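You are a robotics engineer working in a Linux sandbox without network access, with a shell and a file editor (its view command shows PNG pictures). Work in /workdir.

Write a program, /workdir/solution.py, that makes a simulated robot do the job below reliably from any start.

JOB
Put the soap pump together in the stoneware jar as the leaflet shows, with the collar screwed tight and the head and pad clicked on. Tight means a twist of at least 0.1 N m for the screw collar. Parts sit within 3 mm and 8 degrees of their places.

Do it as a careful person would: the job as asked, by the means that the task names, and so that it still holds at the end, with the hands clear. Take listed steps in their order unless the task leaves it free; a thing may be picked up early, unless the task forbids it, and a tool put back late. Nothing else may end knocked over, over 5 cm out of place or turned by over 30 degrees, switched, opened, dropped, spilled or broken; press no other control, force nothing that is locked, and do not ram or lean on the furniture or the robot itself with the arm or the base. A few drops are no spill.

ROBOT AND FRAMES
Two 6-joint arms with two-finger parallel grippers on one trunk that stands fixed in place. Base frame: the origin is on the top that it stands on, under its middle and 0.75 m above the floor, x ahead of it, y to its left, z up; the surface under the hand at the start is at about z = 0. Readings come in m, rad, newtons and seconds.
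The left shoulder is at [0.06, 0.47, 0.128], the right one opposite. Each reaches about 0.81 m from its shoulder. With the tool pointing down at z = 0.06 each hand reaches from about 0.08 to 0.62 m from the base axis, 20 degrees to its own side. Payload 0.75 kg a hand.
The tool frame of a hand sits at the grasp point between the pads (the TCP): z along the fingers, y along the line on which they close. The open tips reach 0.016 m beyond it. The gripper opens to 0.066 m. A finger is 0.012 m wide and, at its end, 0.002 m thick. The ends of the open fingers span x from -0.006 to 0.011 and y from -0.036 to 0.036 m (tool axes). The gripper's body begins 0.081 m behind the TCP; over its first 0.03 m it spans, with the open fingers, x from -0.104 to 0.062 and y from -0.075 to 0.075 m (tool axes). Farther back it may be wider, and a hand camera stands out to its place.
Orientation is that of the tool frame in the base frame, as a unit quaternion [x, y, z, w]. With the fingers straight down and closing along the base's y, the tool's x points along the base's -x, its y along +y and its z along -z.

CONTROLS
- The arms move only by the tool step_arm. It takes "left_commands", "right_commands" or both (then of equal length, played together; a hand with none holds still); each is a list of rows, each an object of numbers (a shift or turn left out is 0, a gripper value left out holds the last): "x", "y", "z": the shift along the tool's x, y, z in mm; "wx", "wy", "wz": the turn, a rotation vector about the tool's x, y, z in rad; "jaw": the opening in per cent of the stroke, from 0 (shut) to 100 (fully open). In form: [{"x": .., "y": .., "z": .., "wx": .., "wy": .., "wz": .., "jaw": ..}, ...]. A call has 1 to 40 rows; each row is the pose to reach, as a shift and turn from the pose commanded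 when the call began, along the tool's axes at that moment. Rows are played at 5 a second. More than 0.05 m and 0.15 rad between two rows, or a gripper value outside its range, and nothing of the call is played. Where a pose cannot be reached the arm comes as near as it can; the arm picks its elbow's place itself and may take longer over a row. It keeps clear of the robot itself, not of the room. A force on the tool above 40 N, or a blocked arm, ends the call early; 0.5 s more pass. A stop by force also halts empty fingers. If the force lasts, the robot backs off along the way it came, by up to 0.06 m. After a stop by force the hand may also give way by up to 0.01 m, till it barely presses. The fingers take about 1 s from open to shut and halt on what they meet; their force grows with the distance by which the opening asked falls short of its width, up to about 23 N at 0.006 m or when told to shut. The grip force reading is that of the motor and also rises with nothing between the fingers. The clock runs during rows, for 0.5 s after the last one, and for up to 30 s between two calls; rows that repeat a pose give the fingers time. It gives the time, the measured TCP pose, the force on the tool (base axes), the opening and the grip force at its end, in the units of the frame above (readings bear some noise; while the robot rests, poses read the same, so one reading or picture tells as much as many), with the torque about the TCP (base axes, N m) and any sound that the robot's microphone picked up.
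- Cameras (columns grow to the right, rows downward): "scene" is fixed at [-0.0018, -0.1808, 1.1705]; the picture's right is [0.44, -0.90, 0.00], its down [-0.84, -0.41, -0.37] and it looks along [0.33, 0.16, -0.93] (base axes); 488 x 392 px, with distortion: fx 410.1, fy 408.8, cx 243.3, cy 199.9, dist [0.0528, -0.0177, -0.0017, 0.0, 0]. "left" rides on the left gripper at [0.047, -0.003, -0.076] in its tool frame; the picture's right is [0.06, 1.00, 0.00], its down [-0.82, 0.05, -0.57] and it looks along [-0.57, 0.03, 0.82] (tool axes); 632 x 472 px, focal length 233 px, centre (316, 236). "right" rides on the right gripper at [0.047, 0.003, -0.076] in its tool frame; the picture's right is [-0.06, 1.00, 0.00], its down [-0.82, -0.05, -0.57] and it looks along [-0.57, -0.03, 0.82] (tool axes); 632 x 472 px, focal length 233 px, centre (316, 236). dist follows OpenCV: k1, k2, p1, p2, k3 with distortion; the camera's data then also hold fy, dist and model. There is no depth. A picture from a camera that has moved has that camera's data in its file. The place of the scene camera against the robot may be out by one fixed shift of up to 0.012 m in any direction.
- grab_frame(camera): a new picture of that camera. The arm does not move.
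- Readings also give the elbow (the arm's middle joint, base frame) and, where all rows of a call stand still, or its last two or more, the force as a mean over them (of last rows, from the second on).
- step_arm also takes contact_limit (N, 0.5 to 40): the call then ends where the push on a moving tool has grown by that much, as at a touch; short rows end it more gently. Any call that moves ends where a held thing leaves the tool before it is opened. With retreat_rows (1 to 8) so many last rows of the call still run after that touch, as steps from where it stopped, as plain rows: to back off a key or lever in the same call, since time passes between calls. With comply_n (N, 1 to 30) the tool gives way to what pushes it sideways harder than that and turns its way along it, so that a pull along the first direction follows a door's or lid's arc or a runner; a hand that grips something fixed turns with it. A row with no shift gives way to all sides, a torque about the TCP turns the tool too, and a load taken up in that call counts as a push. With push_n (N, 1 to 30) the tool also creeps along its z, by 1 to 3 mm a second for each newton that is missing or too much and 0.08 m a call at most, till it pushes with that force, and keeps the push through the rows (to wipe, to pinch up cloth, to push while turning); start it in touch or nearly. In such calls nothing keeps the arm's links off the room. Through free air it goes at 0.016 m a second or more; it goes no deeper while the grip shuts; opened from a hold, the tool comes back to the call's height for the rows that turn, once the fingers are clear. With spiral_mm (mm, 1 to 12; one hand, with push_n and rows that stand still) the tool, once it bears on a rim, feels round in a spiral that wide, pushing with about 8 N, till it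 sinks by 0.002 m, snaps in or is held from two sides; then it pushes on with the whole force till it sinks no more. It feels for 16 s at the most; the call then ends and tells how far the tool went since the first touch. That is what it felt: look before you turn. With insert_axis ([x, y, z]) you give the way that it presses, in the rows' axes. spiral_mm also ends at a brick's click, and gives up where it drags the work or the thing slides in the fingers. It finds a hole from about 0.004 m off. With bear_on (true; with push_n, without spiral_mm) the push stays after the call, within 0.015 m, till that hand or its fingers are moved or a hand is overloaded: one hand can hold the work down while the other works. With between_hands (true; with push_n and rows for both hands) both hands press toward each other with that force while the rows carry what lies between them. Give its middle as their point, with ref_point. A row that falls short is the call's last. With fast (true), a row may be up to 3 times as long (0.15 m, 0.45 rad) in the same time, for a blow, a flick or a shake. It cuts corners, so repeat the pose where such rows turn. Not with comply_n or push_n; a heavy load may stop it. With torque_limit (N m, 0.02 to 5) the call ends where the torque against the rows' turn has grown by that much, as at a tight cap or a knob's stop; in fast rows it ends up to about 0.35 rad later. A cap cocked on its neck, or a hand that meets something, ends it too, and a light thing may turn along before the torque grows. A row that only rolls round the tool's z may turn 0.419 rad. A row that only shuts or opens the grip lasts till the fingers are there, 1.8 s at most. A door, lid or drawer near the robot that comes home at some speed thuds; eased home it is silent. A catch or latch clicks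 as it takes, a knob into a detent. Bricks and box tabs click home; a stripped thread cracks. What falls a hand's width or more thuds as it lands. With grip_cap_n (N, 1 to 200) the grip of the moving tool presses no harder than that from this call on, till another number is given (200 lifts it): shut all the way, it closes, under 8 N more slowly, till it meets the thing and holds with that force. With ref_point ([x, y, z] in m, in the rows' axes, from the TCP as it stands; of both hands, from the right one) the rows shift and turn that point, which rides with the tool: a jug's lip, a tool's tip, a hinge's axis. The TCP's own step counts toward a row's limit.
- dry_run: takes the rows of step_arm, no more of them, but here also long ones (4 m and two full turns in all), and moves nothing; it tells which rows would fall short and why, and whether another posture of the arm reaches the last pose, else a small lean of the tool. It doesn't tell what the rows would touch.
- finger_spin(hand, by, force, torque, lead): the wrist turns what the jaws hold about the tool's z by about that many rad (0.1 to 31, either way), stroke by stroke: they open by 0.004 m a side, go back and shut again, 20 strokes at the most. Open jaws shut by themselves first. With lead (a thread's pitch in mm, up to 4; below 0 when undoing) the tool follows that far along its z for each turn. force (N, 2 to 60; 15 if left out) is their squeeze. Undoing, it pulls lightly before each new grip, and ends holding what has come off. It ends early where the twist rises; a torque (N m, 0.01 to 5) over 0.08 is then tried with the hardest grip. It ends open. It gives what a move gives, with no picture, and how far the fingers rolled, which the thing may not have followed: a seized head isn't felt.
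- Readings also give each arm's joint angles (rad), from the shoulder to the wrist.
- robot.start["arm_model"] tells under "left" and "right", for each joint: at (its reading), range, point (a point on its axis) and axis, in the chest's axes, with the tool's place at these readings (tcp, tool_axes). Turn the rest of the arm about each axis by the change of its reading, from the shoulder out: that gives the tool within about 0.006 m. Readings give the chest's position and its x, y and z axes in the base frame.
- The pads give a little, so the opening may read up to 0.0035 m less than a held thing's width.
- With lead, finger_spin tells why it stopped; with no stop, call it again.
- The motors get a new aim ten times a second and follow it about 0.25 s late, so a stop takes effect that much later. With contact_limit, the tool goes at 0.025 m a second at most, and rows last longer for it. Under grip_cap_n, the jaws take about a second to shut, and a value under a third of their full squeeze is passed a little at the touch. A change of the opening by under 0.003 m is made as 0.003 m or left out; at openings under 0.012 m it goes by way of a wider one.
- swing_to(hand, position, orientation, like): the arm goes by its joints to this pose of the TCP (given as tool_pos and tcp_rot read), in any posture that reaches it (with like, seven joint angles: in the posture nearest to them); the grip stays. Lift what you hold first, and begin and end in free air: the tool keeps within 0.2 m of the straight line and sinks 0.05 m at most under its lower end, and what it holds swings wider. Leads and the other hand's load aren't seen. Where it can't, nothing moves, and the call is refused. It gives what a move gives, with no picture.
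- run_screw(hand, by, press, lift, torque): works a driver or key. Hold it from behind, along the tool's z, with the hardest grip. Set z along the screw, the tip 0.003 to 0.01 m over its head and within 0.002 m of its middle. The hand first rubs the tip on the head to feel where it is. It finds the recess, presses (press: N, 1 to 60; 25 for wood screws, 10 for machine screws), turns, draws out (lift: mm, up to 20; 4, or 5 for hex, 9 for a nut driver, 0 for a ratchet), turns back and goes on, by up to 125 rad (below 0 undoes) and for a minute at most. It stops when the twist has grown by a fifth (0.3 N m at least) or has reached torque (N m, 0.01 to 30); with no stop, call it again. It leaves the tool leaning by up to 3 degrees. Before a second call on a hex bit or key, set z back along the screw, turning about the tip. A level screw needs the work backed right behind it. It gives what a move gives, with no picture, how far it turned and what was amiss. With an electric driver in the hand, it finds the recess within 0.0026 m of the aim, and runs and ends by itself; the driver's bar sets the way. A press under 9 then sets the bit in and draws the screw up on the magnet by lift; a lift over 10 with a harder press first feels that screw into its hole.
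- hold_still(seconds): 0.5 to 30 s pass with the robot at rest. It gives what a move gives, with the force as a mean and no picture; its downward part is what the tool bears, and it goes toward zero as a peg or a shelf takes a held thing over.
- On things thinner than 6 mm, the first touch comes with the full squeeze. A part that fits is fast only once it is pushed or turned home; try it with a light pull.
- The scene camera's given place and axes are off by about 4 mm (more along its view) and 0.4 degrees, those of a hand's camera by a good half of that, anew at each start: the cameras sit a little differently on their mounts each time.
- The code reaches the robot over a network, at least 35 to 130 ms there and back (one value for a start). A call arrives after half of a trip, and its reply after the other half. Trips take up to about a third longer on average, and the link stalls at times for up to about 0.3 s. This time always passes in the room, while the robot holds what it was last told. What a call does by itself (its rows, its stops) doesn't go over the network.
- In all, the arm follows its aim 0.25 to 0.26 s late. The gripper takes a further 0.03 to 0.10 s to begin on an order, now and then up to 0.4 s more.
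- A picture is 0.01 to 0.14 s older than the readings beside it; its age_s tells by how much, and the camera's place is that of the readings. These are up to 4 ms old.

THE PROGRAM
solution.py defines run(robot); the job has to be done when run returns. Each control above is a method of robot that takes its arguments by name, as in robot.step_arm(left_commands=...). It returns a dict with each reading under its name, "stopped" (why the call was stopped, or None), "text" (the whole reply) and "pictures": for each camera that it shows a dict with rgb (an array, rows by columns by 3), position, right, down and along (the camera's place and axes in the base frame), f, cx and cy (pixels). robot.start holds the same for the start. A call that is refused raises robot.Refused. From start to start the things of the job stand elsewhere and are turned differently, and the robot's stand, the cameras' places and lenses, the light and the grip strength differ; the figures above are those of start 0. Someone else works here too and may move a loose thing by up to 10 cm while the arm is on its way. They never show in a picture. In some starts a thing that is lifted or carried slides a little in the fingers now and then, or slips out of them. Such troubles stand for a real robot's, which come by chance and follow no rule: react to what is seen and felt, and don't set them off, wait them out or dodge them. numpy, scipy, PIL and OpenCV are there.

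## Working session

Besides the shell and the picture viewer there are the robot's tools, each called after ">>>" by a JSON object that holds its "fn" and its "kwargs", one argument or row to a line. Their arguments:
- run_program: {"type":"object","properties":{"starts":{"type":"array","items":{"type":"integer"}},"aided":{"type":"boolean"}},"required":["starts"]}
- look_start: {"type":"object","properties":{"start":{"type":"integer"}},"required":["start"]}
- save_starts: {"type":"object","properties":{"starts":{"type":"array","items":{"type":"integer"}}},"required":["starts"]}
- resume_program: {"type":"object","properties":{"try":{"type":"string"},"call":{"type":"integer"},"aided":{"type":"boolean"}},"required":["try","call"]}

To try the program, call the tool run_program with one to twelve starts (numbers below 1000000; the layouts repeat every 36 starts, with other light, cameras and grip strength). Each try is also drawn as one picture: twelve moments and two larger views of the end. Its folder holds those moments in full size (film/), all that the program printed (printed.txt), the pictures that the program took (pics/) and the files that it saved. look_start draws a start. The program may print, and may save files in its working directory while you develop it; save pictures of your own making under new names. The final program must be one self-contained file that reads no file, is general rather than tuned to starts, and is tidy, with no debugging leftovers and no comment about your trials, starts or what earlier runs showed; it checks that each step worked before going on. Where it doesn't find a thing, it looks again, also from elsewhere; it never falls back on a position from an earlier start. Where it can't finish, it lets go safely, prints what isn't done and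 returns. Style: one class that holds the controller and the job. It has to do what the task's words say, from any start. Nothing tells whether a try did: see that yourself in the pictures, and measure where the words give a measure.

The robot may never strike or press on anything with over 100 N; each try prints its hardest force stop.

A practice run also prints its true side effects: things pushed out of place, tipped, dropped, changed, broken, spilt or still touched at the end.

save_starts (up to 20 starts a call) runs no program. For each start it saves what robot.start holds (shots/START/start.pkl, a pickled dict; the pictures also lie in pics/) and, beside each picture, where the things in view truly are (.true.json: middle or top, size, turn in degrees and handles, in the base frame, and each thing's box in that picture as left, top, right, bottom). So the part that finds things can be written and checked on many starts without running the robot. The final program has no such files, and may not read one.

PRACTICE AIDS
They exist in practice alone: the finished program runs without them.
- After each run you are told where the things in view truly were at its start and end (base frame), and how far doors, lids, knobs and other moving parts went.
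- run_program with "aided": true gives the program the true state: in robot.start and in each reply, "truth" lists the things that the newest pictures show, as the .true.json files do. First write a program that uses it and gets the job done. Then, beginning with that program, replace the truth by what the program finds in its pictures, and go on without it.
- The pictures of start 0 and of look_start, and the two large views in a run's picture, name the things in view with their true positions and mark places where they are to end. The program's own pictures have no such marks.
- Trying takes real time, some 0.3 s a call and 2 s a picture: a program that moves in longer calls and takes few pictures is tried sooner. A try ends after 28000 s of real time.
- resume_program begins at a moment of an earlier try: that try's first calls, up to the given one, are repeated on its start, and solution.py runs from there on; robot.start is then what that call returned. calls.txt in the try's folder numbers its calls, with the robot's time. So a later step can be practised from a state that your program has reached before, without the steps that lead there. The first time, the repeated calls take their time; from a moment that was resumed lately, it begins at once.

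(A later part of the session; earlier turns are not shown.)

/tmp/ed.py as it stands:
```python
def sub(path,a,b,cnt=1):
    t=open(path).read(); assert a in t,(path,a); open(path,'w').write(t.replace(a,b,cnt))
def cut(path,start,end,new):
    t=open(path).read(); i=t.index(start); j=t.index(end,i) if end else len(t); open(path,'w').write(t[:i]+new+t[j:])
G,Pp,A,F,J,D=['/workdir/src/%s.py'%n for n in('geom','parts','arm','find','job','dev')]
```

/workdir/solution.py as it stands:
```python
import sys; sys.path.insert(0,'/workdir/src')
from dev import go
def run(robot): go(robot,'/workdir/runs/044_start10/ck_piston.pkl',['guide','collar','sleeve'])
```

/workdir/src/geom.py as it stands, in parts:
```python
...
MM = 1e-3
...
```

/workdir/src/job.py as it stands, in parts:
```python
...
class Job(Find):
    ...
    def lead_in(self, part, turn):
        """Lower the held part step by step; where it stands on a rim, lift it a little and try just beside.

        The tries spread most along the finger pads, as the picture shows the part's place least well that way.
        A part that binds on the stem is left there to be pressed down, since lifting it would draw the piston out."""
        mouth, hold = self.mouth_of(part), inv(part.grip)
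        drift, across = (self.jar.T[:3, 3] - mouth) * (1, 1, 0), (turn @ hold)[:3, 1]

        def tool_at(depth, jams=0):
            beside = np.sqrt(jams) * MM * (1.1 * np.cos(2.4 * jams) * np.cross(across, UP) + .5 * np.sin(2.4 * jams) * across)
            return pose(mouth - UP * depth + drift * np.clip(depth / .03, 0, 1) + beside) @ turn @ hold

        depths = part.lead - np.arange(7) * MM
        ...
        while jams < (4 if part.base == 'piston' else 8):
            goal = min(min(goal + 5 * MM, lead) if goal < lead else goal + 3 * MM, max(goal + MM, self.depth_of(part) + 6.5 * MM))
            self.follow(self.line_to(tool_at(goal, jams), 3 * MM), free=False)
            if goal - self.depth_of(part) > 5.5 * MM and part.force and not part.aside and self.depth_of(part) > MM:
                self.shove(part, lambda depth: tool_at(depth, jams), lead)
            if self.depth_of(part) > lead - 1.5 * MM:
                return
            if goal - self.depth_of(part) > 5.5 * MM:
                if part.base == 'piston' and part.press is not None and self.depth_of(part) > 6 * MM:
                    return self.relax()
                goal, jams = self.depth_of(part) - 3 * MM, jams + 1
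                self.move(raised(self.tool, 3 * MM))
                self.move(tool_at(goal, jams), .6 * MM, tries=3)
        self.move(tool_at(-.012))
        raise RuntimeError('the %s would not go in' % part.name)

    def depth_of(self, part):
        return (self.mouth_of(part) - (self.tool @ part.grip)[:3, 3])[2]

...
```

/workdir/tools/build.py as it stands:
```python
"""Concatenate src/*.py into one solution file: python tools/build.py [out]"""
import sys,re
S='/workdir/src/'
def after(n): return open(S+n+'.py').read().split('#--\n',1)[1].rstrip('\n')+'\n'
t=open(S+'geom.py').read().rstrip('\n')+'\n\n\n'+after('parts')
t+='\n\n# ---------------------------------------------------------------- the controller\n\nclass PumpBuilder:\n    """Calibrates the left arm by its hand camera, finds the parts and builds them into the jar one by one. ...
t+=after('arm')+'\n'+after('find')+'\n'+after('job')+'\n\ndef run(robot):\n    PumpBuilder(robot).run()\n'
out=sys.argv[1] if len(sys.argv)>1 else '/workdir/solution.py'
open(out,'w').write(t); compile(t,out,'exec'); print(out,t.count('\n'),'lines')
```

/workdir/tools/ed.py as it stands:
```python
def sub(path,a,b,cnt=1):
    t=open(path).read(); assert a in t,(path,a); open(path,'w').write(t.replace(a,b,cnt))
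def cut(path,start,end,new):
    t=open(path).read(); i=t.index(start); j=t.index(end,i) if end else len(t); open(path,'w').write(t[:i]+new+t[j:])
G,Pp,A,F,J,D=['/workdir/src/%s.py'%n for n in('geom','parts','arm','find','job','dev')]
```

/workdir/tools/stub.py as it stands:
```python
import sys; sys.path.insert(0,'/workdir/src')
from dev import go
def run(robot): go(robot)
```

>>> {"fn": "resume_program", "kwargs": {
  "try": "044_start10",
  "call": 201,
  "aided": true
}}

```text
start 10: the program ran to its end; ended at 832 s after 195 calls; force stops 0; side effects: none; picture: runs/045_start10/film.png
truly, at the start (base frame, m): neck seal middle [0.265, 0.325, 0.013], turned -90.0 degrees; pump barrel middle [0.435, 0.33, 0.039], turned -90.0 degrees; dip tube middle [0.435, 0.27, 0.04], turned -90.0 degrees; valve ball middle [0.306, 0.231, 0.014], turned 156.0 degrees; pump spring middle [0.213, 0.064, 0.014], turned 162.0 degrees; piston middle [0.265, 0.005, 0.038], turned -90.0 degrees; guide ring middle [0.265, 0.255, 0.017], turned -90.0 degrees; lock sleeve middle [0.279, 0.14, 0.014], turned 176.0 degrees; screw collar middle [0.509, 0.002, 0.018], turned 104.0 degrees; spout head middle [0.483, 0.112, 0.015], turned -43.0 degrees; thumb pad middle [0.34, 0.325, 0.013], turned -90.0 degrees; white spray button middle [0.399, 0.446, 0.109], slid to -0.0 (shut 0.0, open 0.005); spray hood middle [0.399, 0.446, 0.106], turned -25.0 degrees; blue spray button middle [0.461, 0.436, 0.124], slid to -0.0 (shut 0.0, open 0.005); spray top middle [0.399, 0.446, 0.053], turned -25.0 degrees; spray top middle [0.461, 0.436, 0.061], turned 20.0 degrees
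truly, at the end (base frame, m): piston middle [0.38, 0.17, 0.147], turned -68.0 degrees; guide ring middle [0.38, 0.17, 0.137], turned -75.0 degrees; lock sleeve middle [0.374, 0.17, 0.154], turned -88.0 degrees; screw collar middle [0.38, 0.17, 0.126], turned -61.0 degrees; spout head middle [0.483, 0.112, 0.015], turned -43.0 degrees; thumb pad middle [0.34, 0.325, 0.013], turned -90.0 degrees; stoneware jar middle [0.38, 0.17, 0.066], turned -90.0 degrees; parts board middle [0.36, 0.17, 0.022], turned -90.0 degrees; bottle cap middle [0.3, -0.33, 0.081], turned -85.0 degrees; blue spray button middle [0.461, 0.436, 0.124], slid to -0.0 (shut 0.0, open 0.005); white spray button middle [0.399, 0.446, 0.109], slid to -0.0 (shut 0.0, open 0.005); bottle cap middle [0.39, -0.335, 0.081], turned -95.0 degrees; spray top middle [0.461, 0.436, 0.061], turned 20.0 degrees; tall spray bottle middle [0.461, 0.436, 0.053], turned 20.0 degrees; medium travel bottle middle [0.3, -0.33, 0.043], turned -85.0 degrees; medium travel bottle middle [0.39, -0.335, 0.043], turned -95.0 degrees
truly, parts that move: white spray button slides from 0 (shut) to 5 (open) mm: -0 at the start, -0 to -0 on the way, -0 at the end; blue spray button slides from 0 (shut) to 5 (open) mm: -0 at the start, -0 to -0 on the way, -0 at the end; soap pump slides from 0 (shut) to 11 (open) mm: -0 at the start, -0 to -0 on the way, -0 at the end; pump swivel turns from 0 (shut) to 360 (open) degrees: 0 at the start, 0 to 0 on the way, 0 at the end
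```

```bash
cd /workdir; cut -c1-300 runs/045_start10/log.txt | grep -v "label\|stroke\|== ck\|plan\|grasp gap" | head -50; echo; sed -n '/>> sleeve/,$p' runs/044_start40/log.txt | grep -v "label\|== ck\|plan\|grasp gap\|confirm\|mouth" | cut -c1-200
```

```text
>> guide call 201 t=0 real 0
  confirm guide True [ 0.1  0.1 -0.4] tilt 0 0.52+0.79
  in hand [-0.2 -0.  -0.1] [0 0 0] 0.61
  mouth [ -0.4   0.4 171.4] 0.00 call 209
  led (0.2 2.0) (0.5 0.0) (-0.5 0.6) (0.8 -0.6) (0.9 -1.0) (-0.0 0.2) 4/4 4/9 7/11 9/14 10/16
  inspect guide True [  0.1  -0.3 161.7] tilt 0 yaw  0.61+0.77 n436 TRUE c[ 0. -1.] foot 161 tilt 1 yaw -68.0
  press guide call 226
      190.9@1 174.4@0 174.4@1 174.4@4 173.6@10 169.1@10 159.8@10 143.7@10 133.1@22 133.3@-0 133.3@-0 184.8@-2
  inspect guide True [ -1.2   0.8 121.2] tilt 1 yaw  0.57+0.55 n285 TRUE c[-1.  0.] foot 121 tilt 0 yaw -66.0
>> collar call 242 t=546 real 208
  confirm collar True [ 0.1  0.3 -0.3] tilt 12 0.49+0.72
  in hand [ 0.3  0.3 -0.1] [ 0  1 -1] 0.60
  mouth [ -1.1  -0.  171.4] 0.00 call 253
  led (-0.7 0.1) (-0.5 -0.2) 2/3 7/8 13/13 17/18 22/23 28/28 32/33 37/38 42/43 47/48 52/53 56/57
  inspect collar True [  0.1  -0.3 111. ] tilt 1 yaw  0.68+0.35 n272 TRUE c[0. 0.] foot 112 tilt 0 yaw 130.0
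  screw collar call 272
  inspect collar True [ -0.4  -0.  104.8] tilt 1 yaw  0.70+0.58 n248 TRUE c[0. 0.] foot 105 tilt 0 yaw -61.0
>> sleeve call 353 t=717 real 681
  front 180 TRUE -90.0
  confirm sleeve True [ 0.2  0.1 -0.3] tilt 0 0.69+0.73
  in hand [0.7 0.  0.1] [0 2 0] 0.55
  mouth [ -0.5   0.3 171.6] 0.00 call 367
  led (-0.7 3.2) (-0.4 0.7) (-0.6 1.2) (-0.2 -0.5) 2/3 10/8 13/13 18/18 23/23 29/28
  inspect sleeve True [ -0.4  -0.5 139.8] tilt 2 yaw 10 0.62+0.57 n196 TRUE c[5. 0.] foot 140 tilt 0 yaw 101.0
  turn_to_front sleeve call 382
  front 180 TRUE -90.0
  inspect sleeve True [ -0.3   0.  139.8] tilt 1 yaw -177 0.54+0.53 n196 TRUE c[-6.  0.] foot 140 tilt 0 yaw -88.0
FINAL seal c[0. 0.] foot 110 tilt 0 yaw 175.0 | barrel c[0. 0.] foot 62 tilt 0 yaw -125.0 | tube c[1. 0.] foot 15 tilt 1 yaw -100.0 | ball c[-1.  0.] foot 77 tilt 21 yaw 104.0 | spring c[0. 0.] foot 81 tilt 1 yaw -172.0 | piston c[0. 0.] foot 109 tilt 0 yaw -68.0 | guide c[0. 0.] foot 121 tilt 0 yaw
end call 396 real 882 cpu 13 {'step_arm': 857, 'grab_frame': 14}

>> sleeve call 336 t=745 real 1151
  front 179 TRUE -91.0
  in hand [ 0.4 -0.1 -0.2] [ 0 -1  0] 0.73
  led (1.2 -0.4) (0.1 0.1) 3/4 11/9 16/14 21/19 25/24 29/29
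  inspect sleeve True [ -0.4  -0.6 140.4] tilt 1 yaw -113 0.72+0.58 n208 TRUE c[-3. -5.] foot 140 tilt 0 yaw -22.0
  turn_to_front sleeve call 363
  front 179 TRUE -91.0
  inspect sleeve True [ -0.6  -0.1 140.2] tilt 2 yaw 174 0.62+0.50 n195 TRUE c[-6.  0.] foot 140 tilt 0 yaw -95.0
  turn_to_front sleeve call 376
  front 179 TRUE -91.0
  inspect sleeve True [ -0.6   0.3 140.7] tilt 2 yaw 177 0.64+0.56 n193 TRUE c[-6.  1.] foot 140 tilt 0 yaw -93.0
>> head call 392 t=901 real 1357
     cal 0.56 25
  in hand [-0.4 -0.3  0.9] [0 2 1] 0.59
  led (-2.4 -0.5) (-0.8 -0.3) (-1.1 0.4) (-0.4 0.1) 4/4 6/9 7/11 10/14
  inspect head True [  0.1   1.4 162. ] tilt 1 yaw -16 0.58+0.39 n418 TRUE c[19. -5.] foot 163 tilt 1 yaw 75.0
  turn_to_front head call 418
  front 179 TRUE -91.0
  inspect head True [  0.    0.3 164.2] tilt 2 yaw 180 0.63+0.37 n329 TRUE c[-19.   0.] foot 164 tilt 1 yaw -89.0
  press head call 435
     [444 step_arm] ['heard: snap']
      206.4@3 203.5@2 198.5@2 201.1@-2 192.8@3 190.2@2 188.2@8 186.4@11 182.4@17 199.5@-3
  inspect head True [  0.1   0.1 154.3] tilt 2 yaw 180 0.59+0.40 n392 TRUE c[-20.   0.] foot 154 tilt 0 yaw -89.0
>> sleeve call 448 t=1052 real 1680
  inspect sleeve True [ -0.2   0.1 141.3] tilt 4 yaw 180 0.57+0.49 n134 TRUE c[-5.  0.] foot 140 tilt 0 yaw -93.0
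  press sleeve call 451
      197.2@2 148.7@2 148.3@2 148.3@-0 148.4@2 148.4@10 148.3@16 148.3@0 148.2@0 195.7@-4
  inspect sleeve True [ -0.1   0.3 140.3] tilt 5 yaw 176 0.72+0.45 n82 TRUE c[-6.  0.] foot 140 tilt 0 yaw -93.0
>> head call 464 t=1087 real 1768
  inspect head True [  0.3   0.2 154.6] tilt 3 yaw -180 0.59+0.49 n451 TRUE c[-20.  -1.] foot 154 tilt 0 yaw -89.0
>> pad call 467 t=1095 real 1777
  in hand [-0.   0.   0.3] [0 0 0] 0.68
  led (1.7 0.1) (0.3 0.4) (-1.0 0.4) (0.8 -1.5) (0.8 -0.1) (-1.2 -0.4) 5/3
  inspect pad True [ -0.5  -0.4 183.7] tilt 1 yaw  0.73+0.43 n284 TRUE c[ 0. -1.] foot 183 tilt 0 yaw -81.0
  press pad call 488
     [495 step_arm] ['heard: snap']
      204.0@2 197.5@3 196.1@3 194.8@3 194.7@9 194.4@13 193.3@18 214.7@-3
  inspect pad True [ -0.8  -0.2 182. ] tilt 1 yaw  0.73+0.61 n244 TRUE c[-1. -1.] foot 181 tilt 0 yaw -81.0
FINAL seal c[ 0. -1.] foot 110 tilt 1 yaw -94.0 | barrel c[ 1. -1.] foot 62 tilt 1 yaw -105.0 | tube c[ 2. -1.] foot 15 tilt 2 yaw -157.0 | ball c[ 2. -1.] foot 77 tilt 102 yaw -130.0 | spring c[ 0. -
end call 500 real 1903 cpu 116 {'swing_to': 3, 'step_arm': 1686, 'grab_frame': 56}
```

```bash
cd /workdir; export OMP_NUM_THREADS=1 OPENBLAS_NUM_THREADS=1; cat > /tmp/e.py <<'E'
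import sys; sys.path.insert(0,'tools')
from ed import *
sub(J,"A part that binds on the stem is left there to be pressed down, since lifting it would draw the piston out.","A part that binds farther on is left there to be pressed down, since lifting it would draw its base out.")
sub(J,"if part.base == 'piston' and part.press is not None and self.depth_of(part) > 6 * MM:","if part.press is not None and self.depth_of(part) > (6 if part.base == 'piston' else 14) * MM:")
E
python /tmp/e.py; python tools/build.py /workdir/candidate_045.py; python -c "import ast;ast.parse(open('/workdir/candidate_045.py').read())"; wc -l candidate_045.py; cp tools/stub.py solution.py
```

```text
/workdir/candidate_045.py 1691 lines
1691 candidate_045.py
```

>>> {"fn": "run_program", "kwargs": {
  "starts": [11,17,20,23,28,34],
  "aided": true
}}

```text
start 11: the program ran to its end; ended at 1140 s after 495 calls; force stops 0; side effects: none; picture: runs/046_start11/film.png
truly, at the start (base frame, m): neck seal middle [0.265, 0.325, 0.013], turned -90.0 degrees; pump barrel middle [0.435, 0.33, 0.039], turned -90.0 degrees; dip tube middle [0.435, 0.27, 0.04], turned -90.0 degrees; valve ball middle [0.307, 0.245, 0.014], turned -61.0 degrees; pump spring middle [0.494, 0.018, 0.021], turned -34.0 degrees; piston middle [0.265, 0.005, 0.038], turned -90.0 degrees; guide ring middle [0.231, 0.189, 0.017], turned 121.0 degrees; lock sleeve middle [0.291, 0.19, 0.014], turned -54.0 degrees; screw collar middle [0.397, -0.037, 0.018], turned 25.0 degrees; spout head middle [0.512, 0.227, 0.013], turned 17.0 degrees; thumb pad middle [0.34, 0.325, 0.013], turned -90.0 degrees; bottle cap middle [0.3, -0.33, 0.081], turned -85.0 degrees; bottle cap middle [0.39, -0.335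, 0.081], turned -95.0 degrees; blue spray button middle [0.461, 0.436, 0.124], slid to -0.0 (shut 0.0, open 0.005); spray top middle [0.399, 0.446, 0.053], turned -25.0 degrees; medium travel bottle middle [0.3, -0.33, 0.043], turned -85.0 degrees
truly, at the end (base frame, m): guide ring middle [0.381, 0.17, 0.137], turned 151.0 degrees; lock sleeve middle [0.375, 0.17, 0.154], turned -92.0 degrees; screw collar middle [0.38, 0.17, 0.126], turned -171.0 degrees; spout head middle [0.361, 0.17, 0.178], turned -91.0 degrees; thumb pad middle [0.38, 0.17, 0.194], turned -110.0 degrees; stoneware jar middle [0.38, 0.17, 0.066], turned -91.0 degrees; bottle cap middle [0.3, -0.33, 0.081], turned -85.0 degrees; bottle cap middle [0.39, -0.335, 0.081], turned -95.0 degrees; parts board middle [0.36, 0.17, 0.022], turned -90.0 degrees; medium travel bottle middle [0.3, -0.33, 0.043], turned -85.0 degrees; white spray button middle [0.399, 0.446, 0.109], slid to -0.0 (shut 0.0, open 0.005); spray hood middle [0.399, 0.446, 0.106], turned -25.0 degrees; medium travel bottle middle [0.39, -0.335, 0.043], turned -95.0 degrees; spray top middle [0.461, 0.436, 0.061], turned 20.0 degrees; spray top middle [0.399, 0.446, 0.053], turned -25.0 degrees; soap pump middle [0.562, 0.451, 0.163], slid to -0.0 (shut 0.0, open 0.011)
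truly, parts that move: blue spray button slides from 0 (shut) to 5 (open) mm: -0 at the start, -0 to -0 on the way, -0 at the end; soap pump slides from 0 (shut) to 11 (open) mm: -0 at the start, -0 to -0 on the way, -0 at the end; white spray button slides from 0 (shut) to 5 (open) mm: -0 at the start, -0 to -0 on the way, -0 at the end; pump swivel turns from 0 (shut) to 360 (open) degrees: 0 at the start, 0 to 0 on the way, 0 at the end
Trying again, as a pose is out of reach.
The soap pump is put together.

start 17: the program ran to its end; ended at 964 s after 443 calls; force stops 0; side effects: none; picture: runs/046_start17/film.png
truly, at the start (base frame, m): neck seal middle [0.265, 0.325, 0.013], turned -90.0 degrees; pump barrel middle [0.435, 0.33, 0.039], turned -90.0 degrees; dip tube middle [0.435, 0.27, 0.04], turned -90.0 degrees; valve ball middle [0.21, 0.239, 0.007], turned -118.0 degrees; pump spring middle [0.489, 0.025, 0.021], turned 60.0 degrees; piston middle [0.265, 0.005, 0.038], turned -90.0 degrees; guide ring middle [0.27, 0.279, 0.017], turned 161.0 degrees; lock sleeve middle [0.253, 0.169, 0.014], turned -90.0 degrees; screw collar middle [0.406, -0.006, 0.021], turned -164.0 degrees; spout head middle [0.517, 0.1, 0.012], turned 5.0 degrees; thumb pad middle [0.34, 0.325, 0.013], turned -90.0 degrees; bottle cap middle [0.3, -0.33, 0.081], turned -85.0 degrees; bottle cap middle [0.39, -0.335, 0.081], turned -95.0 degrees; blue spray button middle [0.461, 0.436, 0.124], slid to -0.0 (shut 0.0, open 0.005); spray top middle [0.399, 0.446, 0.053], turned -25.0 degrees; spray top middle [0.461, 0.436, 0.061], turned 20.0 degrees
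truly, at the end (base frame, m): guide ring middle [0.379, 0.17, 0.137], turned -131.0 degrees; lock sleeve middle [0.373, 0.17, 0.154], turned -89.0 degrees; screw collar middle [0.379, 0.17, 0.126], turned 15.0 degrees; spout head middle [0.359, 0.17, 0.178], turned -88.0 degrees; thumb pad middle [0.378, 0.17, 0.194], turned -100.0 degrees; stoneware jar middle [0.379, 0.17, 0.066], turned -90.0 degrees; bottle cap middle [0.3, -0.33, 0.081], turned -85.0 degrees; bottle cap middle [0.39, -0.335, 0.081], turned -95.0 degrees; parts board middle [0.36, 0.17, 0.022], turned -90.0 degrees; medium travel bottle middle [0.3, -0.33, 0.043], turned -85.0 degrees; blue spray button middle [0.461, 0.436, 0.124], slid to -0.0 (shut 0.0, open 0.005); medium travel bottle middle [0.39, -0.335, 0.043], turned -95.0 degrees; spray top middle [0.461, 0.436, 0.061], turned 20.0 degrees; soap pump middle [0.562, 0.451, 0.163], slid to -0.0 (shut 0.0, open 0.011); tall spray bottle middle [0.461, 0.436, 0.053], turned 20.0 degrees; pump collar middle [0.558, 0.451, 0.075], turned -3.0 degrees
truly, parts that move: blue spray button slides from 0 (shut) to 5 (open) mm: -0 at the start, -0 to -0 on the way, -0 at the end; soap pump slides from 0 (shut) to 11 (open) mm: -0 at the start, -0 to -0 on the way, -0 at the end; white spray button slides from 0 (shut) to 5 (open) mm: -0 at the start, -0 to -0 on the way, -0 at the end
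Trying again, as a pose is out of reach.
The soap pump is put together.

start 20: the program ran to its end; ended at 1138 s after 504 calls; force stops 0; side effects: none; picture: runs/046_start20/film.png
truly, at the start (base frame, m): neck seal middle [0.265, 0.325, 0.013], turned -90.0 degrees; pump barrel middle [0.435, 0.33, 0.039], turned -90.0 degrees; dip tube middle [0.435, 0.27, 0.04], turned -90.0 degrees; valve ball middle [0.216, 0.115, 0.007], turned -17.0 degrees; pump spring middle [0.387, 0.296, 0.021], turned -169.0 degrees; piston middle [0.265, 0.005, 0.038], turned -90.0 degrees; guide ring middle [0.311, 0.255, 0.017], turned 114.0 degrees; lock sleeve middle [0.217, 0.253, 0.01], turned -37.0 degrees; screw collar middle [0.387, -0.034, 0.019], turned -142.0 degrees; spout head middle [0.291, 0.066, 0.016], turned 82.0 degrees; thumb pad middle [0.34, 0.325, 0.013], turned -90.0 degrees; white spray button middle [0.399, 0.446, 0.109], slid to -0.0 (shut 0.0, open 0.005); spray hood middle [0.399, 0.446, 0.106], turned -25.0 degrees; blue spray button middle [0.461, 0.436, 0.124], slid to -0.0 (shut 0.0, open 0.005); spray top middle [0.399, 0.446, 0.053], turned -25.0 degrees; spray top middle [0.461, 0.436, 0.061], turned 20.0 degrees
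truly, at the end (base frame, m): guide ring middle [0.379, 0.17, 0.137], turned 62.0 degrees; lock sleeve middle [0.373, 0.171, 0.154], turned -92.0 degrees; screw collar middle [0.379, 0.171, 0.126], turned 41.0 degrees; spout head middle [0.36, 0.17, 0.178], turned -89.0 degrees; thumb pad middle [0.379, 0.171, 0.194], turned -157.0 degrees; stoneware jar middle [0.379, 0.171, 0.066], turned -90.0 degrees; bottle cap middle [0.3, -0.33, 0.081], turned -85.0 degrees; bottle cap middle [0.39, -0.335, 0.081], turned -95.0 degrees; parts board middle [0.36, 0.17, 0.022], turned -90.0 degrees; medium travel bottle middle [0.3, -0.33, 0.043], turned -85.0 degrees; medium travel bottle middle [0.39, -0.335, 0.043], turned -95.0 degrees; spray top middle [0.399, 0.446, 0.053], turned -25.0 degrees; soap pump middle [0.562, 0.451, 0.163], slid to -0.0 (shut 0.0, open 0.011); pump swivel middle [0.558, 0.451, 0.143], turned to 0.0 degrees (shut 0.0, open 360.0); slim spray bottle middle [0.399, 0.446, 0.045], turned -25.0 degrees; pump collar middle [0.558, 0.451, 0.075], turned -3.0 degrees
truly, parts that move: white spray button slides from 0 (shut) to 5 (open) mm: -0 at the start, -0 to -0 on the way, -0 at the end; blue spray button slides from 0 (shut) to 5 (open) mm: -0 at the start, -0 to -0 on the way, -0 at the end; soap pump slides from 0 (shut) to 11 (open) mm: -0 at the start, -0 to -0 on the way, -0 at the end; pump swivel turns from 0 (shut) to 360 (open) degrees: 0 at the start, 0 to 0 on the way, 0 at the end
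The soap pump is put together.

start 23: the program ran to its end; ended at 2005 s after 366 calls; force stops 0; side effects: none; picture: runs/046_start23/film.png
truly, at the start (base frame, m): neck seal middle [0.265, 0.325, 0.013], turned -90.0 degrees; pump barrel middle [0.435, 0.33, 0.039], turned -90.0 degrees; dip tube middle [0.435, 0.27, 0.04], turned -90.0 degrees; valve ball middle [0.254, 0.098, 0.014], turned -123.0 degrees; pump spring middle [0.196, 0.031, 0.009], turned -85.0 degrees; piston middle [0.265, 0.005, 0.038], turned -90.0 degrees; guide ring middle [0.284, 0.254, 0.017], turned -86.0 degrees; lock sleeve middle [0.209, 0.167, 0.009], turned -127.0 degrees; screw collar middle [0.46, 0.022, 0.021], turned -142.0 degrees; spout head middle [0.478, 0.158, 0.015], turned -4.0 degrees; thumb pad middle [0.34, 0.325, 0.013], turned -90.0 degrees; white spray button middle [0.399, 0.446, 0.109], slid to -0.0 (shut 0.0, open 0.005); spray hood middle [0.399, 0.446, 0.106], turned -25.0 degrees; blue spray button middle [0.461, 0.436, 0.124], slid to -0.0 (shut 0.0, open 0.005); spray top middle [0.399, 0.446, 0.053], turned -25.0 degrees; spray top middle [0.461, 0.436, 0.061], turned 20.0 degrees
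truly, at the end (base frame, m): neck seal middle [0.38, 0.17, 0.124], turned -102.0 degrees; pump barrel middle [0.422, 0.434, 0.014], turned -35.0 degrees; dip tube middle [0.435, 0.27, 0.04], turned -90.0 degrees; valve ball middle [0.254, 0.098, 0.014], turned -123.0 degrees; pump spring middle [0.196, 0.031, 0.009], turned -85.0 degrees; piston middle [0.265, 0.005, 0.038], turned -90.0 degrees; guide ring middle [0.284, 0.254, 0.017], turned -86.0 degrees; lock sleeve middle [0.209, 0.167, 0.009], turned -126.0 degrees; screw collar middle [0.46, 0.022, 0.021], turned -142.0 degrees; spout head middle [0.478, 0.158, 0.015], turned -4.0 degrees; thumb pad middle [0.34, 0.325, 0.013], turned -90.0 degrees; stoneware jar middle [0.38, 0.17, 0.066], turned -90.0 degrees; bottle cap middle [0.3, -0.33, 0.081], turned -85.0 degrees; parts board middle [0.36, 0.17, 0.022], turned -90.0 degrees; bottle cap middle [0.39, -0.335, 0.081], turned -95.0 degrees; medium travel bottle middle [0.3, -0.33, 0.043], turned -85.0 degrees
truly, parts that move: white spray button slides from 0 (shut) to 5 (open) mm: -0 at the start, -0 to -0 on the way, -0 at the end; blue spray button slides from 0 (shut) to 5 (open) mm: -0 at the start, -0 to -0 on the way, -0 at the end; soap pump slides from 0 (shut) to 11 (open) mm: -0 at the start, -0 to -0 on the way, -0 at the end; pump swivel turns from 0 (shut) to 360 (open) degrees: 0 at the start, 0 to 0 on the way, 0 at the end
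Trying again, as the arm was stopped: stopped in row 12 (left hand): the held thing left the tool; the commanded pose is now the measured one.
Trying again, as the barrel was not found.
Trying again, as the barrel was not found.
Trying again, as the barrel was not found.
Trying again, as the barrel was not found.
Trying again, as the barrel was not found.

start 28: the program ran to its end; ended at 941 s after 428 calls; force stops 0; side effects: none; picture: runs/046_start28/film.png
truly, at the start (base frame, m): neck seal middle [0.215, 0.375, 0.013], turned -90.0 degrees; pump barrel middle [0.385, 0.38, 0.039], turned -90.0 degrees; dip tube middle [0.385, 0.32, 0.04], turned -90.0 degrees; valve ball middle [0.253, 0.147, 0.014], turned 35.0 degrees; pump spring middle [0.305, 0.312, 0.021], turned -11.0 degrees; piston middle [0.215, 0.055, 0.038], turned -90.0 degrees; guide ring middle [0.167, 0.182, 0.013], turned -13.0 degrees; lock sleeve middle [0.163, 0.306, 0.01], turned 69.0 degrees; screw collar middle [0.345, 0.088, 0.021], turned 12.0 degrees; spout head middle [0.443, 0.142, 0.013], turned -28.0 degrees; thumb pad middle [0.29, 0.375, 0.013], turned -90.0 degrees; blue spray button middle [0.411, 0.486, 0.124], slid to -0.0 (shut 0.0, open 0.005); white spray button middle [0.349, 0.496, 0.109], slid to -0.0 (shut 0.0, open 0.005); spray hood middle [0.349, 0.496, 0.106], turned -25.0 degrees; spray top middle [0.411, 0.486, 0.061], turned 20.0 degrees; soap pump middle [0.512, 0.501, 0.163], slid to -0.0 (shut 0.0, open 0.011)
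truly, at the end (base frame, m): guide ring middle [0.33, 0.22, 0.137], turned 30.0 degrees; lock sleeve middle [0.324, 0.22, 0.154], turned -90.0 degrees; screw collar middle [0.33, 0.22, 0.126], turned 93.0 degrees; spout head middle [0.31, 0.22, 0.178], turned -89.0 degrees; thumb pad middle [0.329, 0.22, 0.194], turned -120.0 degrees; stoneware jar middle [0.33, 0.22, 0.066], turned -90.0 degrees; parts board middle [0.31, 0.22, 0.022], turned -90.0 degrees; bottle cap middle [0.34, -0.285, 0.081], turned -95.0 degrees; bottle cap middle [0.25, -0.28, 0.081], turned -85.0 degrees; white spray button middle [0.349, 0.496, 0.109], slid to -0.0 (shut 0.0, open 0.005); spray top middle [0.411, 0.486, 0.061], turned 20.0 degrees; soap pump middle [0.512, 0.501, 0.163], slid to -0.0 (shut 0.0, open 0.011); spray top middle [0.349, 0.496, 0.053], turned -25.0 degrees; medium travel bottle middle [0.34, -0.285, 0.043], turned -95.0 degrees; medium travel bottle middle [0.25, -0.28, 0.043], turned -85.0 degrees; tall spray bottle middle [0.411, 0.486, 0.053], turned 20.0 degrees
truly, parts that move: blue spray button slides from 0 (shut) to 5 (open) mm: -0 at the start, -0 to -0 on the way, -0 at the end; white spray button slides from 0 (shut) to 5 (open) mm: -0 at the start, -0 to -0 on the way, -0 at the end; soap pump slides from 0 (shut) to 11 (open) mm: -0 at the start, -0 to -0 on the way, -0 at the end; pump swivel turns from 0 (shut) to 360 (open) degrees: 0 at the start, 0 to 0 on the way, 0 at the end
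The soap pump is put together.

start 34: the program ran to its end; ended at 945 s after 436 calls; force stops 0; side effects: none; picture: runs/046_start34/film.png
truly, at the start (base frame, m): neck seal middle [0.265, 0.325, 0.013], turned -90.0 degrees; pump barrel middle [0.435, 0.33, 0.039], turned -90.0 degrees; dip tube middle [0.435, 0.27, 0.04], turned -90.0 degrees; valve ball middle [0.228, 0.197, 0.014], turned 25.0 degrees; pump spring middle [0.492, 0.07, 0.021], turned -170.0 degrees; piston middle [0.265, 0.005, 0.038], turned -90.0 degrees; guide ring middle [0.279, 0.118, 0.017], turned -172.0 degrees; lock sleeve middle [0.22, 0.111, 0.012], turned 15.0 degrees; screw collar middle [0.477, 0.172, 0.021], turned 23.0 degrees; spout head middle [0.363, 0.039, 0.016], turned 136.0 degrees; thumb pad middle [0.34, 0.325, 0.013], turned -90.0 degrees; white spray button middle [0.399, 0.446, 0.109], slid to -0.0 (shut 0.0, open 0.005); spray hood middle [0.399, 0.446, 0.106], turned -25.0 degrees; blue spray button middle [0.461, 0.436, 0.124], slid to -0.0 (shut 0.0, open 0.005); spray top middle [0.399, 0.446, 0.053], turned -25.0 degrees; spray top middle [0.461, 0.436, 0.061], turned 20.0 degrees
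truly, at the end (base frame, m): guide ring middle [0.379, 0.17, 0.137], turned -64.0 degrees; lock sleeve middle [0.373, 0.171, 0.154], turned -90.0 degrees; screw collar middle [0.38, 0.17, 0.126], turned 121.0 degrees; spout head middle [0.359, 0.171, 0.177], turned -90.0 degrees; thumb pad middle [0.378, 0.171, 0.194], turned -160.0 degrees; stoneware jar middle [0.38, 0.17, 0.066], turned -91.0 degrees; bottle cap middle [0.3, -0.33, 0.081], turned -85.0 degrees; bottle cap middle [0.39, -0.335, 0.081], turned -95.0 degrees; parts board middle [0.36, 0.17, 0.022], turned -90.0 degrees; medium travel bottle middle [0.3, -0.33, 0.043], turned -85.0 degrees; blue spray button middle [0.461, 0.436, 0.124], slid to -0.0 (shut 0.0, open 0.005); medium travel bottle middle [0.39, -0.335, 0.043], turned -95.0 degrees; white spray button middle [0.399, 0.446, 0.109], slid to -0.0 (shut 0.0, open 0.005); spray hood middle [0.399, 0.446, 0.106], turned -25.0 degrees; spray top middle [0.461, 0.436, 0.061], turned 20.0 degrees; spray top middle [0.399, 0.446, 0.053], turned -25.0 degrees
truly, parts that move: white spray button slides from 0 (shut) to 5 (open) mm: -0 at the start, -0 to -0 on the way, -0 at the end; blue spray button slides from 0 (shut) to 5 (open) mm: -0 at the start, -0 to -0 on the way, -0 at the end; soap pump slides from 0 (shut) to 11 (open) mm: -0 at the start, -0 to -0 on the way, -0 at the end; pump swivel turns from 0 (shut) to 360 (open) degrees: 0 at the start, 0 to 0 on the way, 0 at the end
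The soap pump is put together.
```

```bash
cd /workdir; sed -n '/>> barrel/,$p' runs/046_start23/log.txt | cut -c1-220 | head -45; for s in 11 17; do grep -B4 -A6 "TROUBLE" runs/046_start$s/log.txt | cut -c1-200; echo; done; ls runs/046_start23
```

```text
>> barrel call 60 t=168 real 316
  plan barrel lean 0 slant 1 
  confirm barrel True [ 0.8 -0.8 -0.4] tilt 0 0.69+0.66
  grasp gap 33.8 [0.6 0.  2.3] call 69
     [70 step_arm] ['heard: thud', 'stopped in row 12 (left hand): the held thing left the tool; the commanded pose is now the measured one']
!! TROUBLE call 70 RuntimeError: the arm was stopped: stopped in row 12 (left hand): the held thing left the tool; the commanded pose is now the measured one < ['put_on', 'travel', 'follow'] TRUE c[ 58. 140.] foot 36 til
== ck trouble70 70
     search barrel 
     search barrel 54+46=63 35+25=37 30+28=32 18+45=25
     search barrel 30+39=43 30+36=42 33+24=41 34+31=38
     search barrel 33+40=47 24+52=46 25+40=40 33+18=34
     search barrel 32+38=46 35+29=36 33+19=32 34+6=29
     search barrel 27+43=43 29+32=36 33+10=35 35+18=34
     search barrel 33+32=40 41+10=35 33+9=35 45+5=34
     search barrel 37+23=39 33+18=38 36+25=38 46+6=35
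     search barrel 46+37=62 45+11=40 32+20=39 28+19=30
  located barrel [ 64.3 131.3  19.8] tilt 92 looks +8 106s TRUE c[ 57. 140.] foot 36 tilt 0 yaw -96.0
  plan barrel lean 75 slant 26 
  hidden at hover
  confirm barrel False [ 1.4 -0.9  0.7] tilt 93 0.18+-0.02
     search barrel 41+34=44 40+15=35 41+1=30 29+30=25
     search barrel 51+0=40 36+15=37 39+23=31 22+18=26
     search barrel 44+47=61 38+17=41 36+24=29 24+16=27
     search barrel 35+38=48 35+38=48 43+20=41 38+17=41
     search barrel 46+22=45 37+18=41 21+31=32 26+16=31
     search barrel 30+39=45 38+17=41 27+15=33 32+21=30
     search barrel 30+38=45 31+36=44 38+15=43 24+33=38
     search barrel 29+38=43 38+17=41 28+29=35 18+35=33
     search barrel 49+25=58 36+44=53 32+43=49 38+17=41
     search barrel 35+44=52 34+44=51 38+17=41 28+20=36
     search barrel 30+42=46 38+17=42 30+23=39 39+9=31
     search barrel 42+52=50 31+42=47 38+17=41 30+21=38
!! TROUBLE call 119 RuntimeError: the barrel was not found < ['fetch', 'locate'] TRUE c[ 42. 264.] foot -18 tilt 84 yaw -35.0
== ck trouble119 119
     search barrel 49+25=58 45+52=53 31+42=47 29+42=46
     search barrel 42+52=50 29+42=45 26+28=37 26+24=36
     search barrel 29+42=46 30+26=41 39+23=38 23+38=38
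     search barrel 29+42=46 40+23=39 25+28=36 27+21=35
     search barrel 72+38=89 71+37=87 70+24=77 29+42=46
  located barrel [ 50.6 294.2   5.2] tilt 84 looks +4 96s TRUE c[ 42. 264.] foot -18 tilt 84 yaw -35.0
  plan barrel lean 45 slant 44 
  confirm barrel False [-0.7 -0.5 -0.3] tilt 84 0.67+0.01
     search barrel 78+-11=60 67+0=55 35+34=40 37+28=30
     search barrel 47+56=63 44+33=46 33+36=43 49+8=39
     search barrel 47+38=52 49+8=39 30+34=39 17+39=32
>> spring call 147 t=397 real 598
  plan spring lean 15 slant 12 
  confirm spring True [-0.5  0.2  0.1] tilt 6 0.62+0.43
  grasp gap 18.3 [-0.7  0.   1.7] call 156
!! TROUBLE call 156 RuntimeError: a pose is out of reach < ['fetch', 'grasp', 'move', 'line_to'] TRUE c[ 114. -152.] foot 4 tilt 2 yaw -35.0
== ck trouble156 156
  in hand [ 2.1  0.4 -3.6] [ 0  3 -3] 0.71
  mouth [  0.1   0.  126.1] 0.00 call 160
  led (-0.8 -0.2) (-0.9 0.6) (0.1 -0.2) 5/4 12/9
     bore [ -73  -78  -80  -79  -89 -108  -72  -61] 0.49
  inspect spring True TRUE c[0. 1.] foot 81 tilt 1 yaw 172.0

>> spring call 116 t=280 real 441
  plan spring lean 15 slant 16 
  confirm spring True [-0.2  0.3 -0.3] tilt 0 0.68+0.46
  grasp gap 18.1 [1.1 0.  1. ] call 125
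!! TROUBLE call 125 RuntimeError: a pose is out of reach < ['fetch', 'grasp', 'move', 'line_to'] TRUE c[ 109. -144.] foot 0 tilt 0 yaw 60.0
== ck trouble125 125
  in hand [ 0.5  0.1 -0.1] [ 0 -1  0] 0.68
  mouth [ -1.   -0.3 126.7] 0.00 call 130
  led (-0.2 1.6) (0.3 -1.1) (0.6 -1.0) (-1.4 1.0) (0.6 1.0) (0.9 0.5) 0/0 4/5 9/10 14/14
     bore [ -82  -86  -88  -91 -110 -115  -88  -71] 0.35
  inspect spring True TRUE c[ 0. -1.] foot 82 tilt 0 yaw 12.0

calls.txt
ck_begin.pkl
ck_fail.pkl
ck_seal.pkl
ck_trouble119.pkl
ck_trouble161.pkl
ck_trouble226.pkl
ck_trouble295.pkl
ck_trouble330.pkl
ck_trouble70.pkl
film
film.png
log.txt
pics
printed.txt
sheet0.png
solution.py
```

View /workdir/runs/046_start23/film.png

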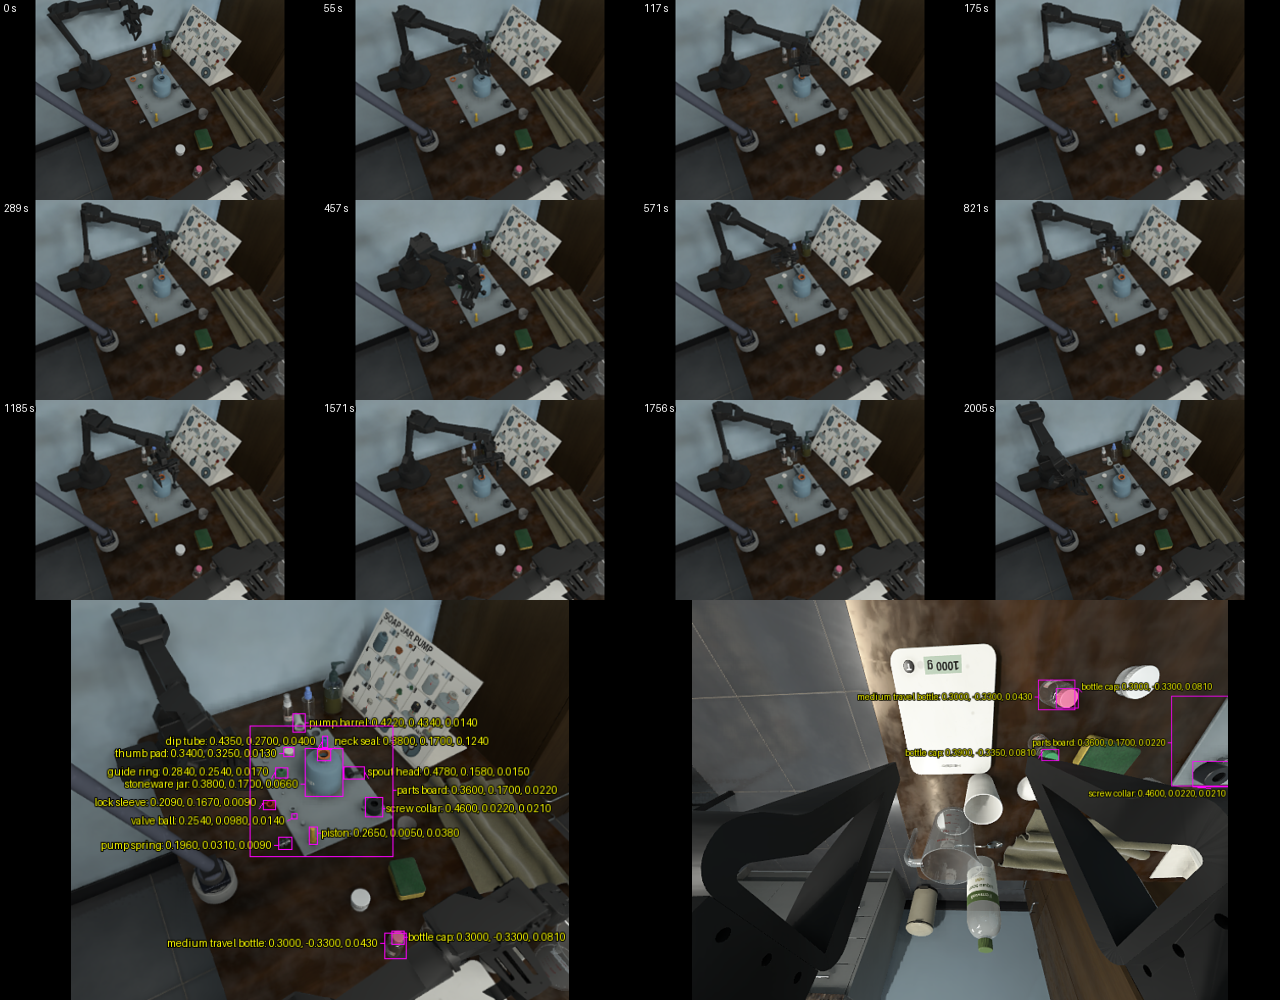

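```bash
cd /workdir; for d in runs/04[1246]*; do sed -n '/>> barrel/,/>> tube/p' $d/log.txt | grep "grasp gap\|in hand" | head -2 | tr '\n' ' ' | sed "s#^#$(basename $d) #; s/  */ /g"; echo; done; for d in runs/04[1246]*; do sed -n '/>> tube/,/>> ball/p' $d/log.txt | grep "grasp gap" | head -1 | sed "s/  */ /g; s/call.*//; s/grasp gap//" | tr '\n' ' '; done; echo; sed -n 60,80p runs/046_start23/calls.txt; ls runs/046_start23/pics | sed -n 36,60p | tr '\n' ' '; cat runs/046_start23/pics/$(ls runs/046_start23/pics | grep json | sed -n 20p) | head -c 600
```

```text
041_start19 grasp gap 34.4 [-0.2 0. 0.2] call 56 in hand [ 1.2 0.1 -0.2] [0 0 0] 0.75 
041_start21 grasp gap 34.3 [-0.1 0. -0.1] call 57 in hand [ 0.6 -0.4 -0.3] [0 0 0] 0.67 
041_start4 grasp gap 34.3 [-0.3 0. -0.3] call 56 in hand [-0.6 -0.7 0.1] [1 0 0] 0.67 
041_start48 grasp gap 34.3 [0.4 0. 0.7] call 59 in hand [ 0.5 -0.6 0.1] [1 1 0] 0.70 
042_start13 grasp gap 34.2 [-0.2 0. -0. ] call 67 in hand [ 0.8 -0.1 0.2] [0 1 0] 0.65 
042_start21 grasp gap 34.3 [ 0.3 0. -1.2] call 70 in hand [ 1.3 -0.7 -0.1] [1 1 0] 0.72 
042_start4 grasp gap 34.3 [-0.7 0. 0. ] call 73 in hand [ 0. -0.5 -0.1] [1 0 0] 0.60 
042_start6 grasp gap 34.4 [0.5 0. 0.3] call 73 in hand [ 1. -1.5 -0.4] [1 0 0] 0.71 
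044_start10 grasp gap 34.8 [ 1.1 0. -1.1] call 67 in hand [ 0.7 0.7 -0.1] [-1 1 0] 0.66 
044_start2 grasp gap 34.4 [-0.4 0. -0.4] call 92 in hand [ 0.1 0.8 -0.3] [-1 0 0] 0.70 
044_start40 grasp gap 34.3 [ 0.4 0. -0.2] call 72 in hand [ 0.7 0.9 -0.1] [-1 0 0] 0.72 
044_start57 grasp gap 34.5 [-0.2 0. 0.3] call 84 in hand [ 1.1 -0.7 0.1] [1 1 0] 0.63 
046_start11 grasp gap 34.3 [ 0.7 0. -0.1] call 76 in hand [-0.9 -0.5 -0.3] [0 1 0] 0.73 
046_start17 grasp gap 34.5 [ 0.2 0. -0.7] call 52 in hand [1.1 0.8 0. ] [-1 1 0] 0.69 
046_start20 grasp gap 34.7 [-0.4 0. -0.2] call 58 in hand [ 0.3 0.9 -0.1] [-1 0 0] 0.72 
046_start23 grasp gap 33.8 [0.6 0. 2.3] call 69 
046_start28 grasp gap 34.1 [-0.6 0. -1. ] call 56 in hand [1.6 0.7 0. ] [-1 1 0] 0.52 
046_start34 grasp gap 34.2 [ 0.3 0. -0.7] call 58 in hand [-0.6 1.3 0.5] [-1 -1 0] 0.67 
  17.8 [-1. 0. -1.2]    17.9 [-0.6 0. -1.2]    18.0 [0.3 0. 0.3]    18.0 [-0.3 0. 0.5]    17.9 [0.4 0. 0. ]    18.2 [-1. 0. -1.4]    18.0 [ 0.1 0. -0.3]    17.6 [-0.5 0. -0.6]    18.0 [ 0.8 0. -0.5]    18.1 [-0. 0. 0.4]    17.9 [-0.1 0. -0.4]    18.2 [-0. 0. -1.]    18.1 [-1.3 0. 0.2]    17.9 [ 0.1 0. -1.2]    17.6 [0.7 0. 0.6]    18.0 [-0. 0. 0.3]    18.2 [-0.5 0. -1.2]  
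60 167.7 s grab_frame
61 174.8 s step_arm
62 174.8 s grab_frame
63 176.7 s step_arm
64 178.0 s step_arm
65 179.2 s step_arm
66 180.4 s step_arm
67 181.6 s step_arm
68 183.9 s step_arm
69 185.9 s step_arm
70 189.4 s step_arm
71 190.8 s step_arm
72 193.4 s step_arm
73 194.7 s step_arm
74 202.8 s step_arm
75 202.8 s grab_frame
76 209.1 s step_arm
77 209.2 s grab_frame
78 219.6 s step_arm
79 219.6 s grab_frame
80 230.2 s step_arm
093_left.png 095_left.json 095_left.png 098_left.json 098_left.png 100_left.json 100_left.png 103_left.json 103_left.png 105_left.json 105_left.png 108_left.json 108_left.png 110_left.json 110_left.png 113_left.json 113_left.png 115_left.json 115_left.png 117_left.json 117_left.png 120_left.json 120_left.png 124_left.json 124_left.png {"position": [0.3451, 0.2766, 0.289], "right": [0.9515, 0.3076, -0.0101], "down": [0.2546, -0.7681, 0.5875], "along": [0.1731, -0.5616, -0.8091], "f": 233.3, "cx": 316.0, "cy": 236.0, "age_s": 0.038}
```

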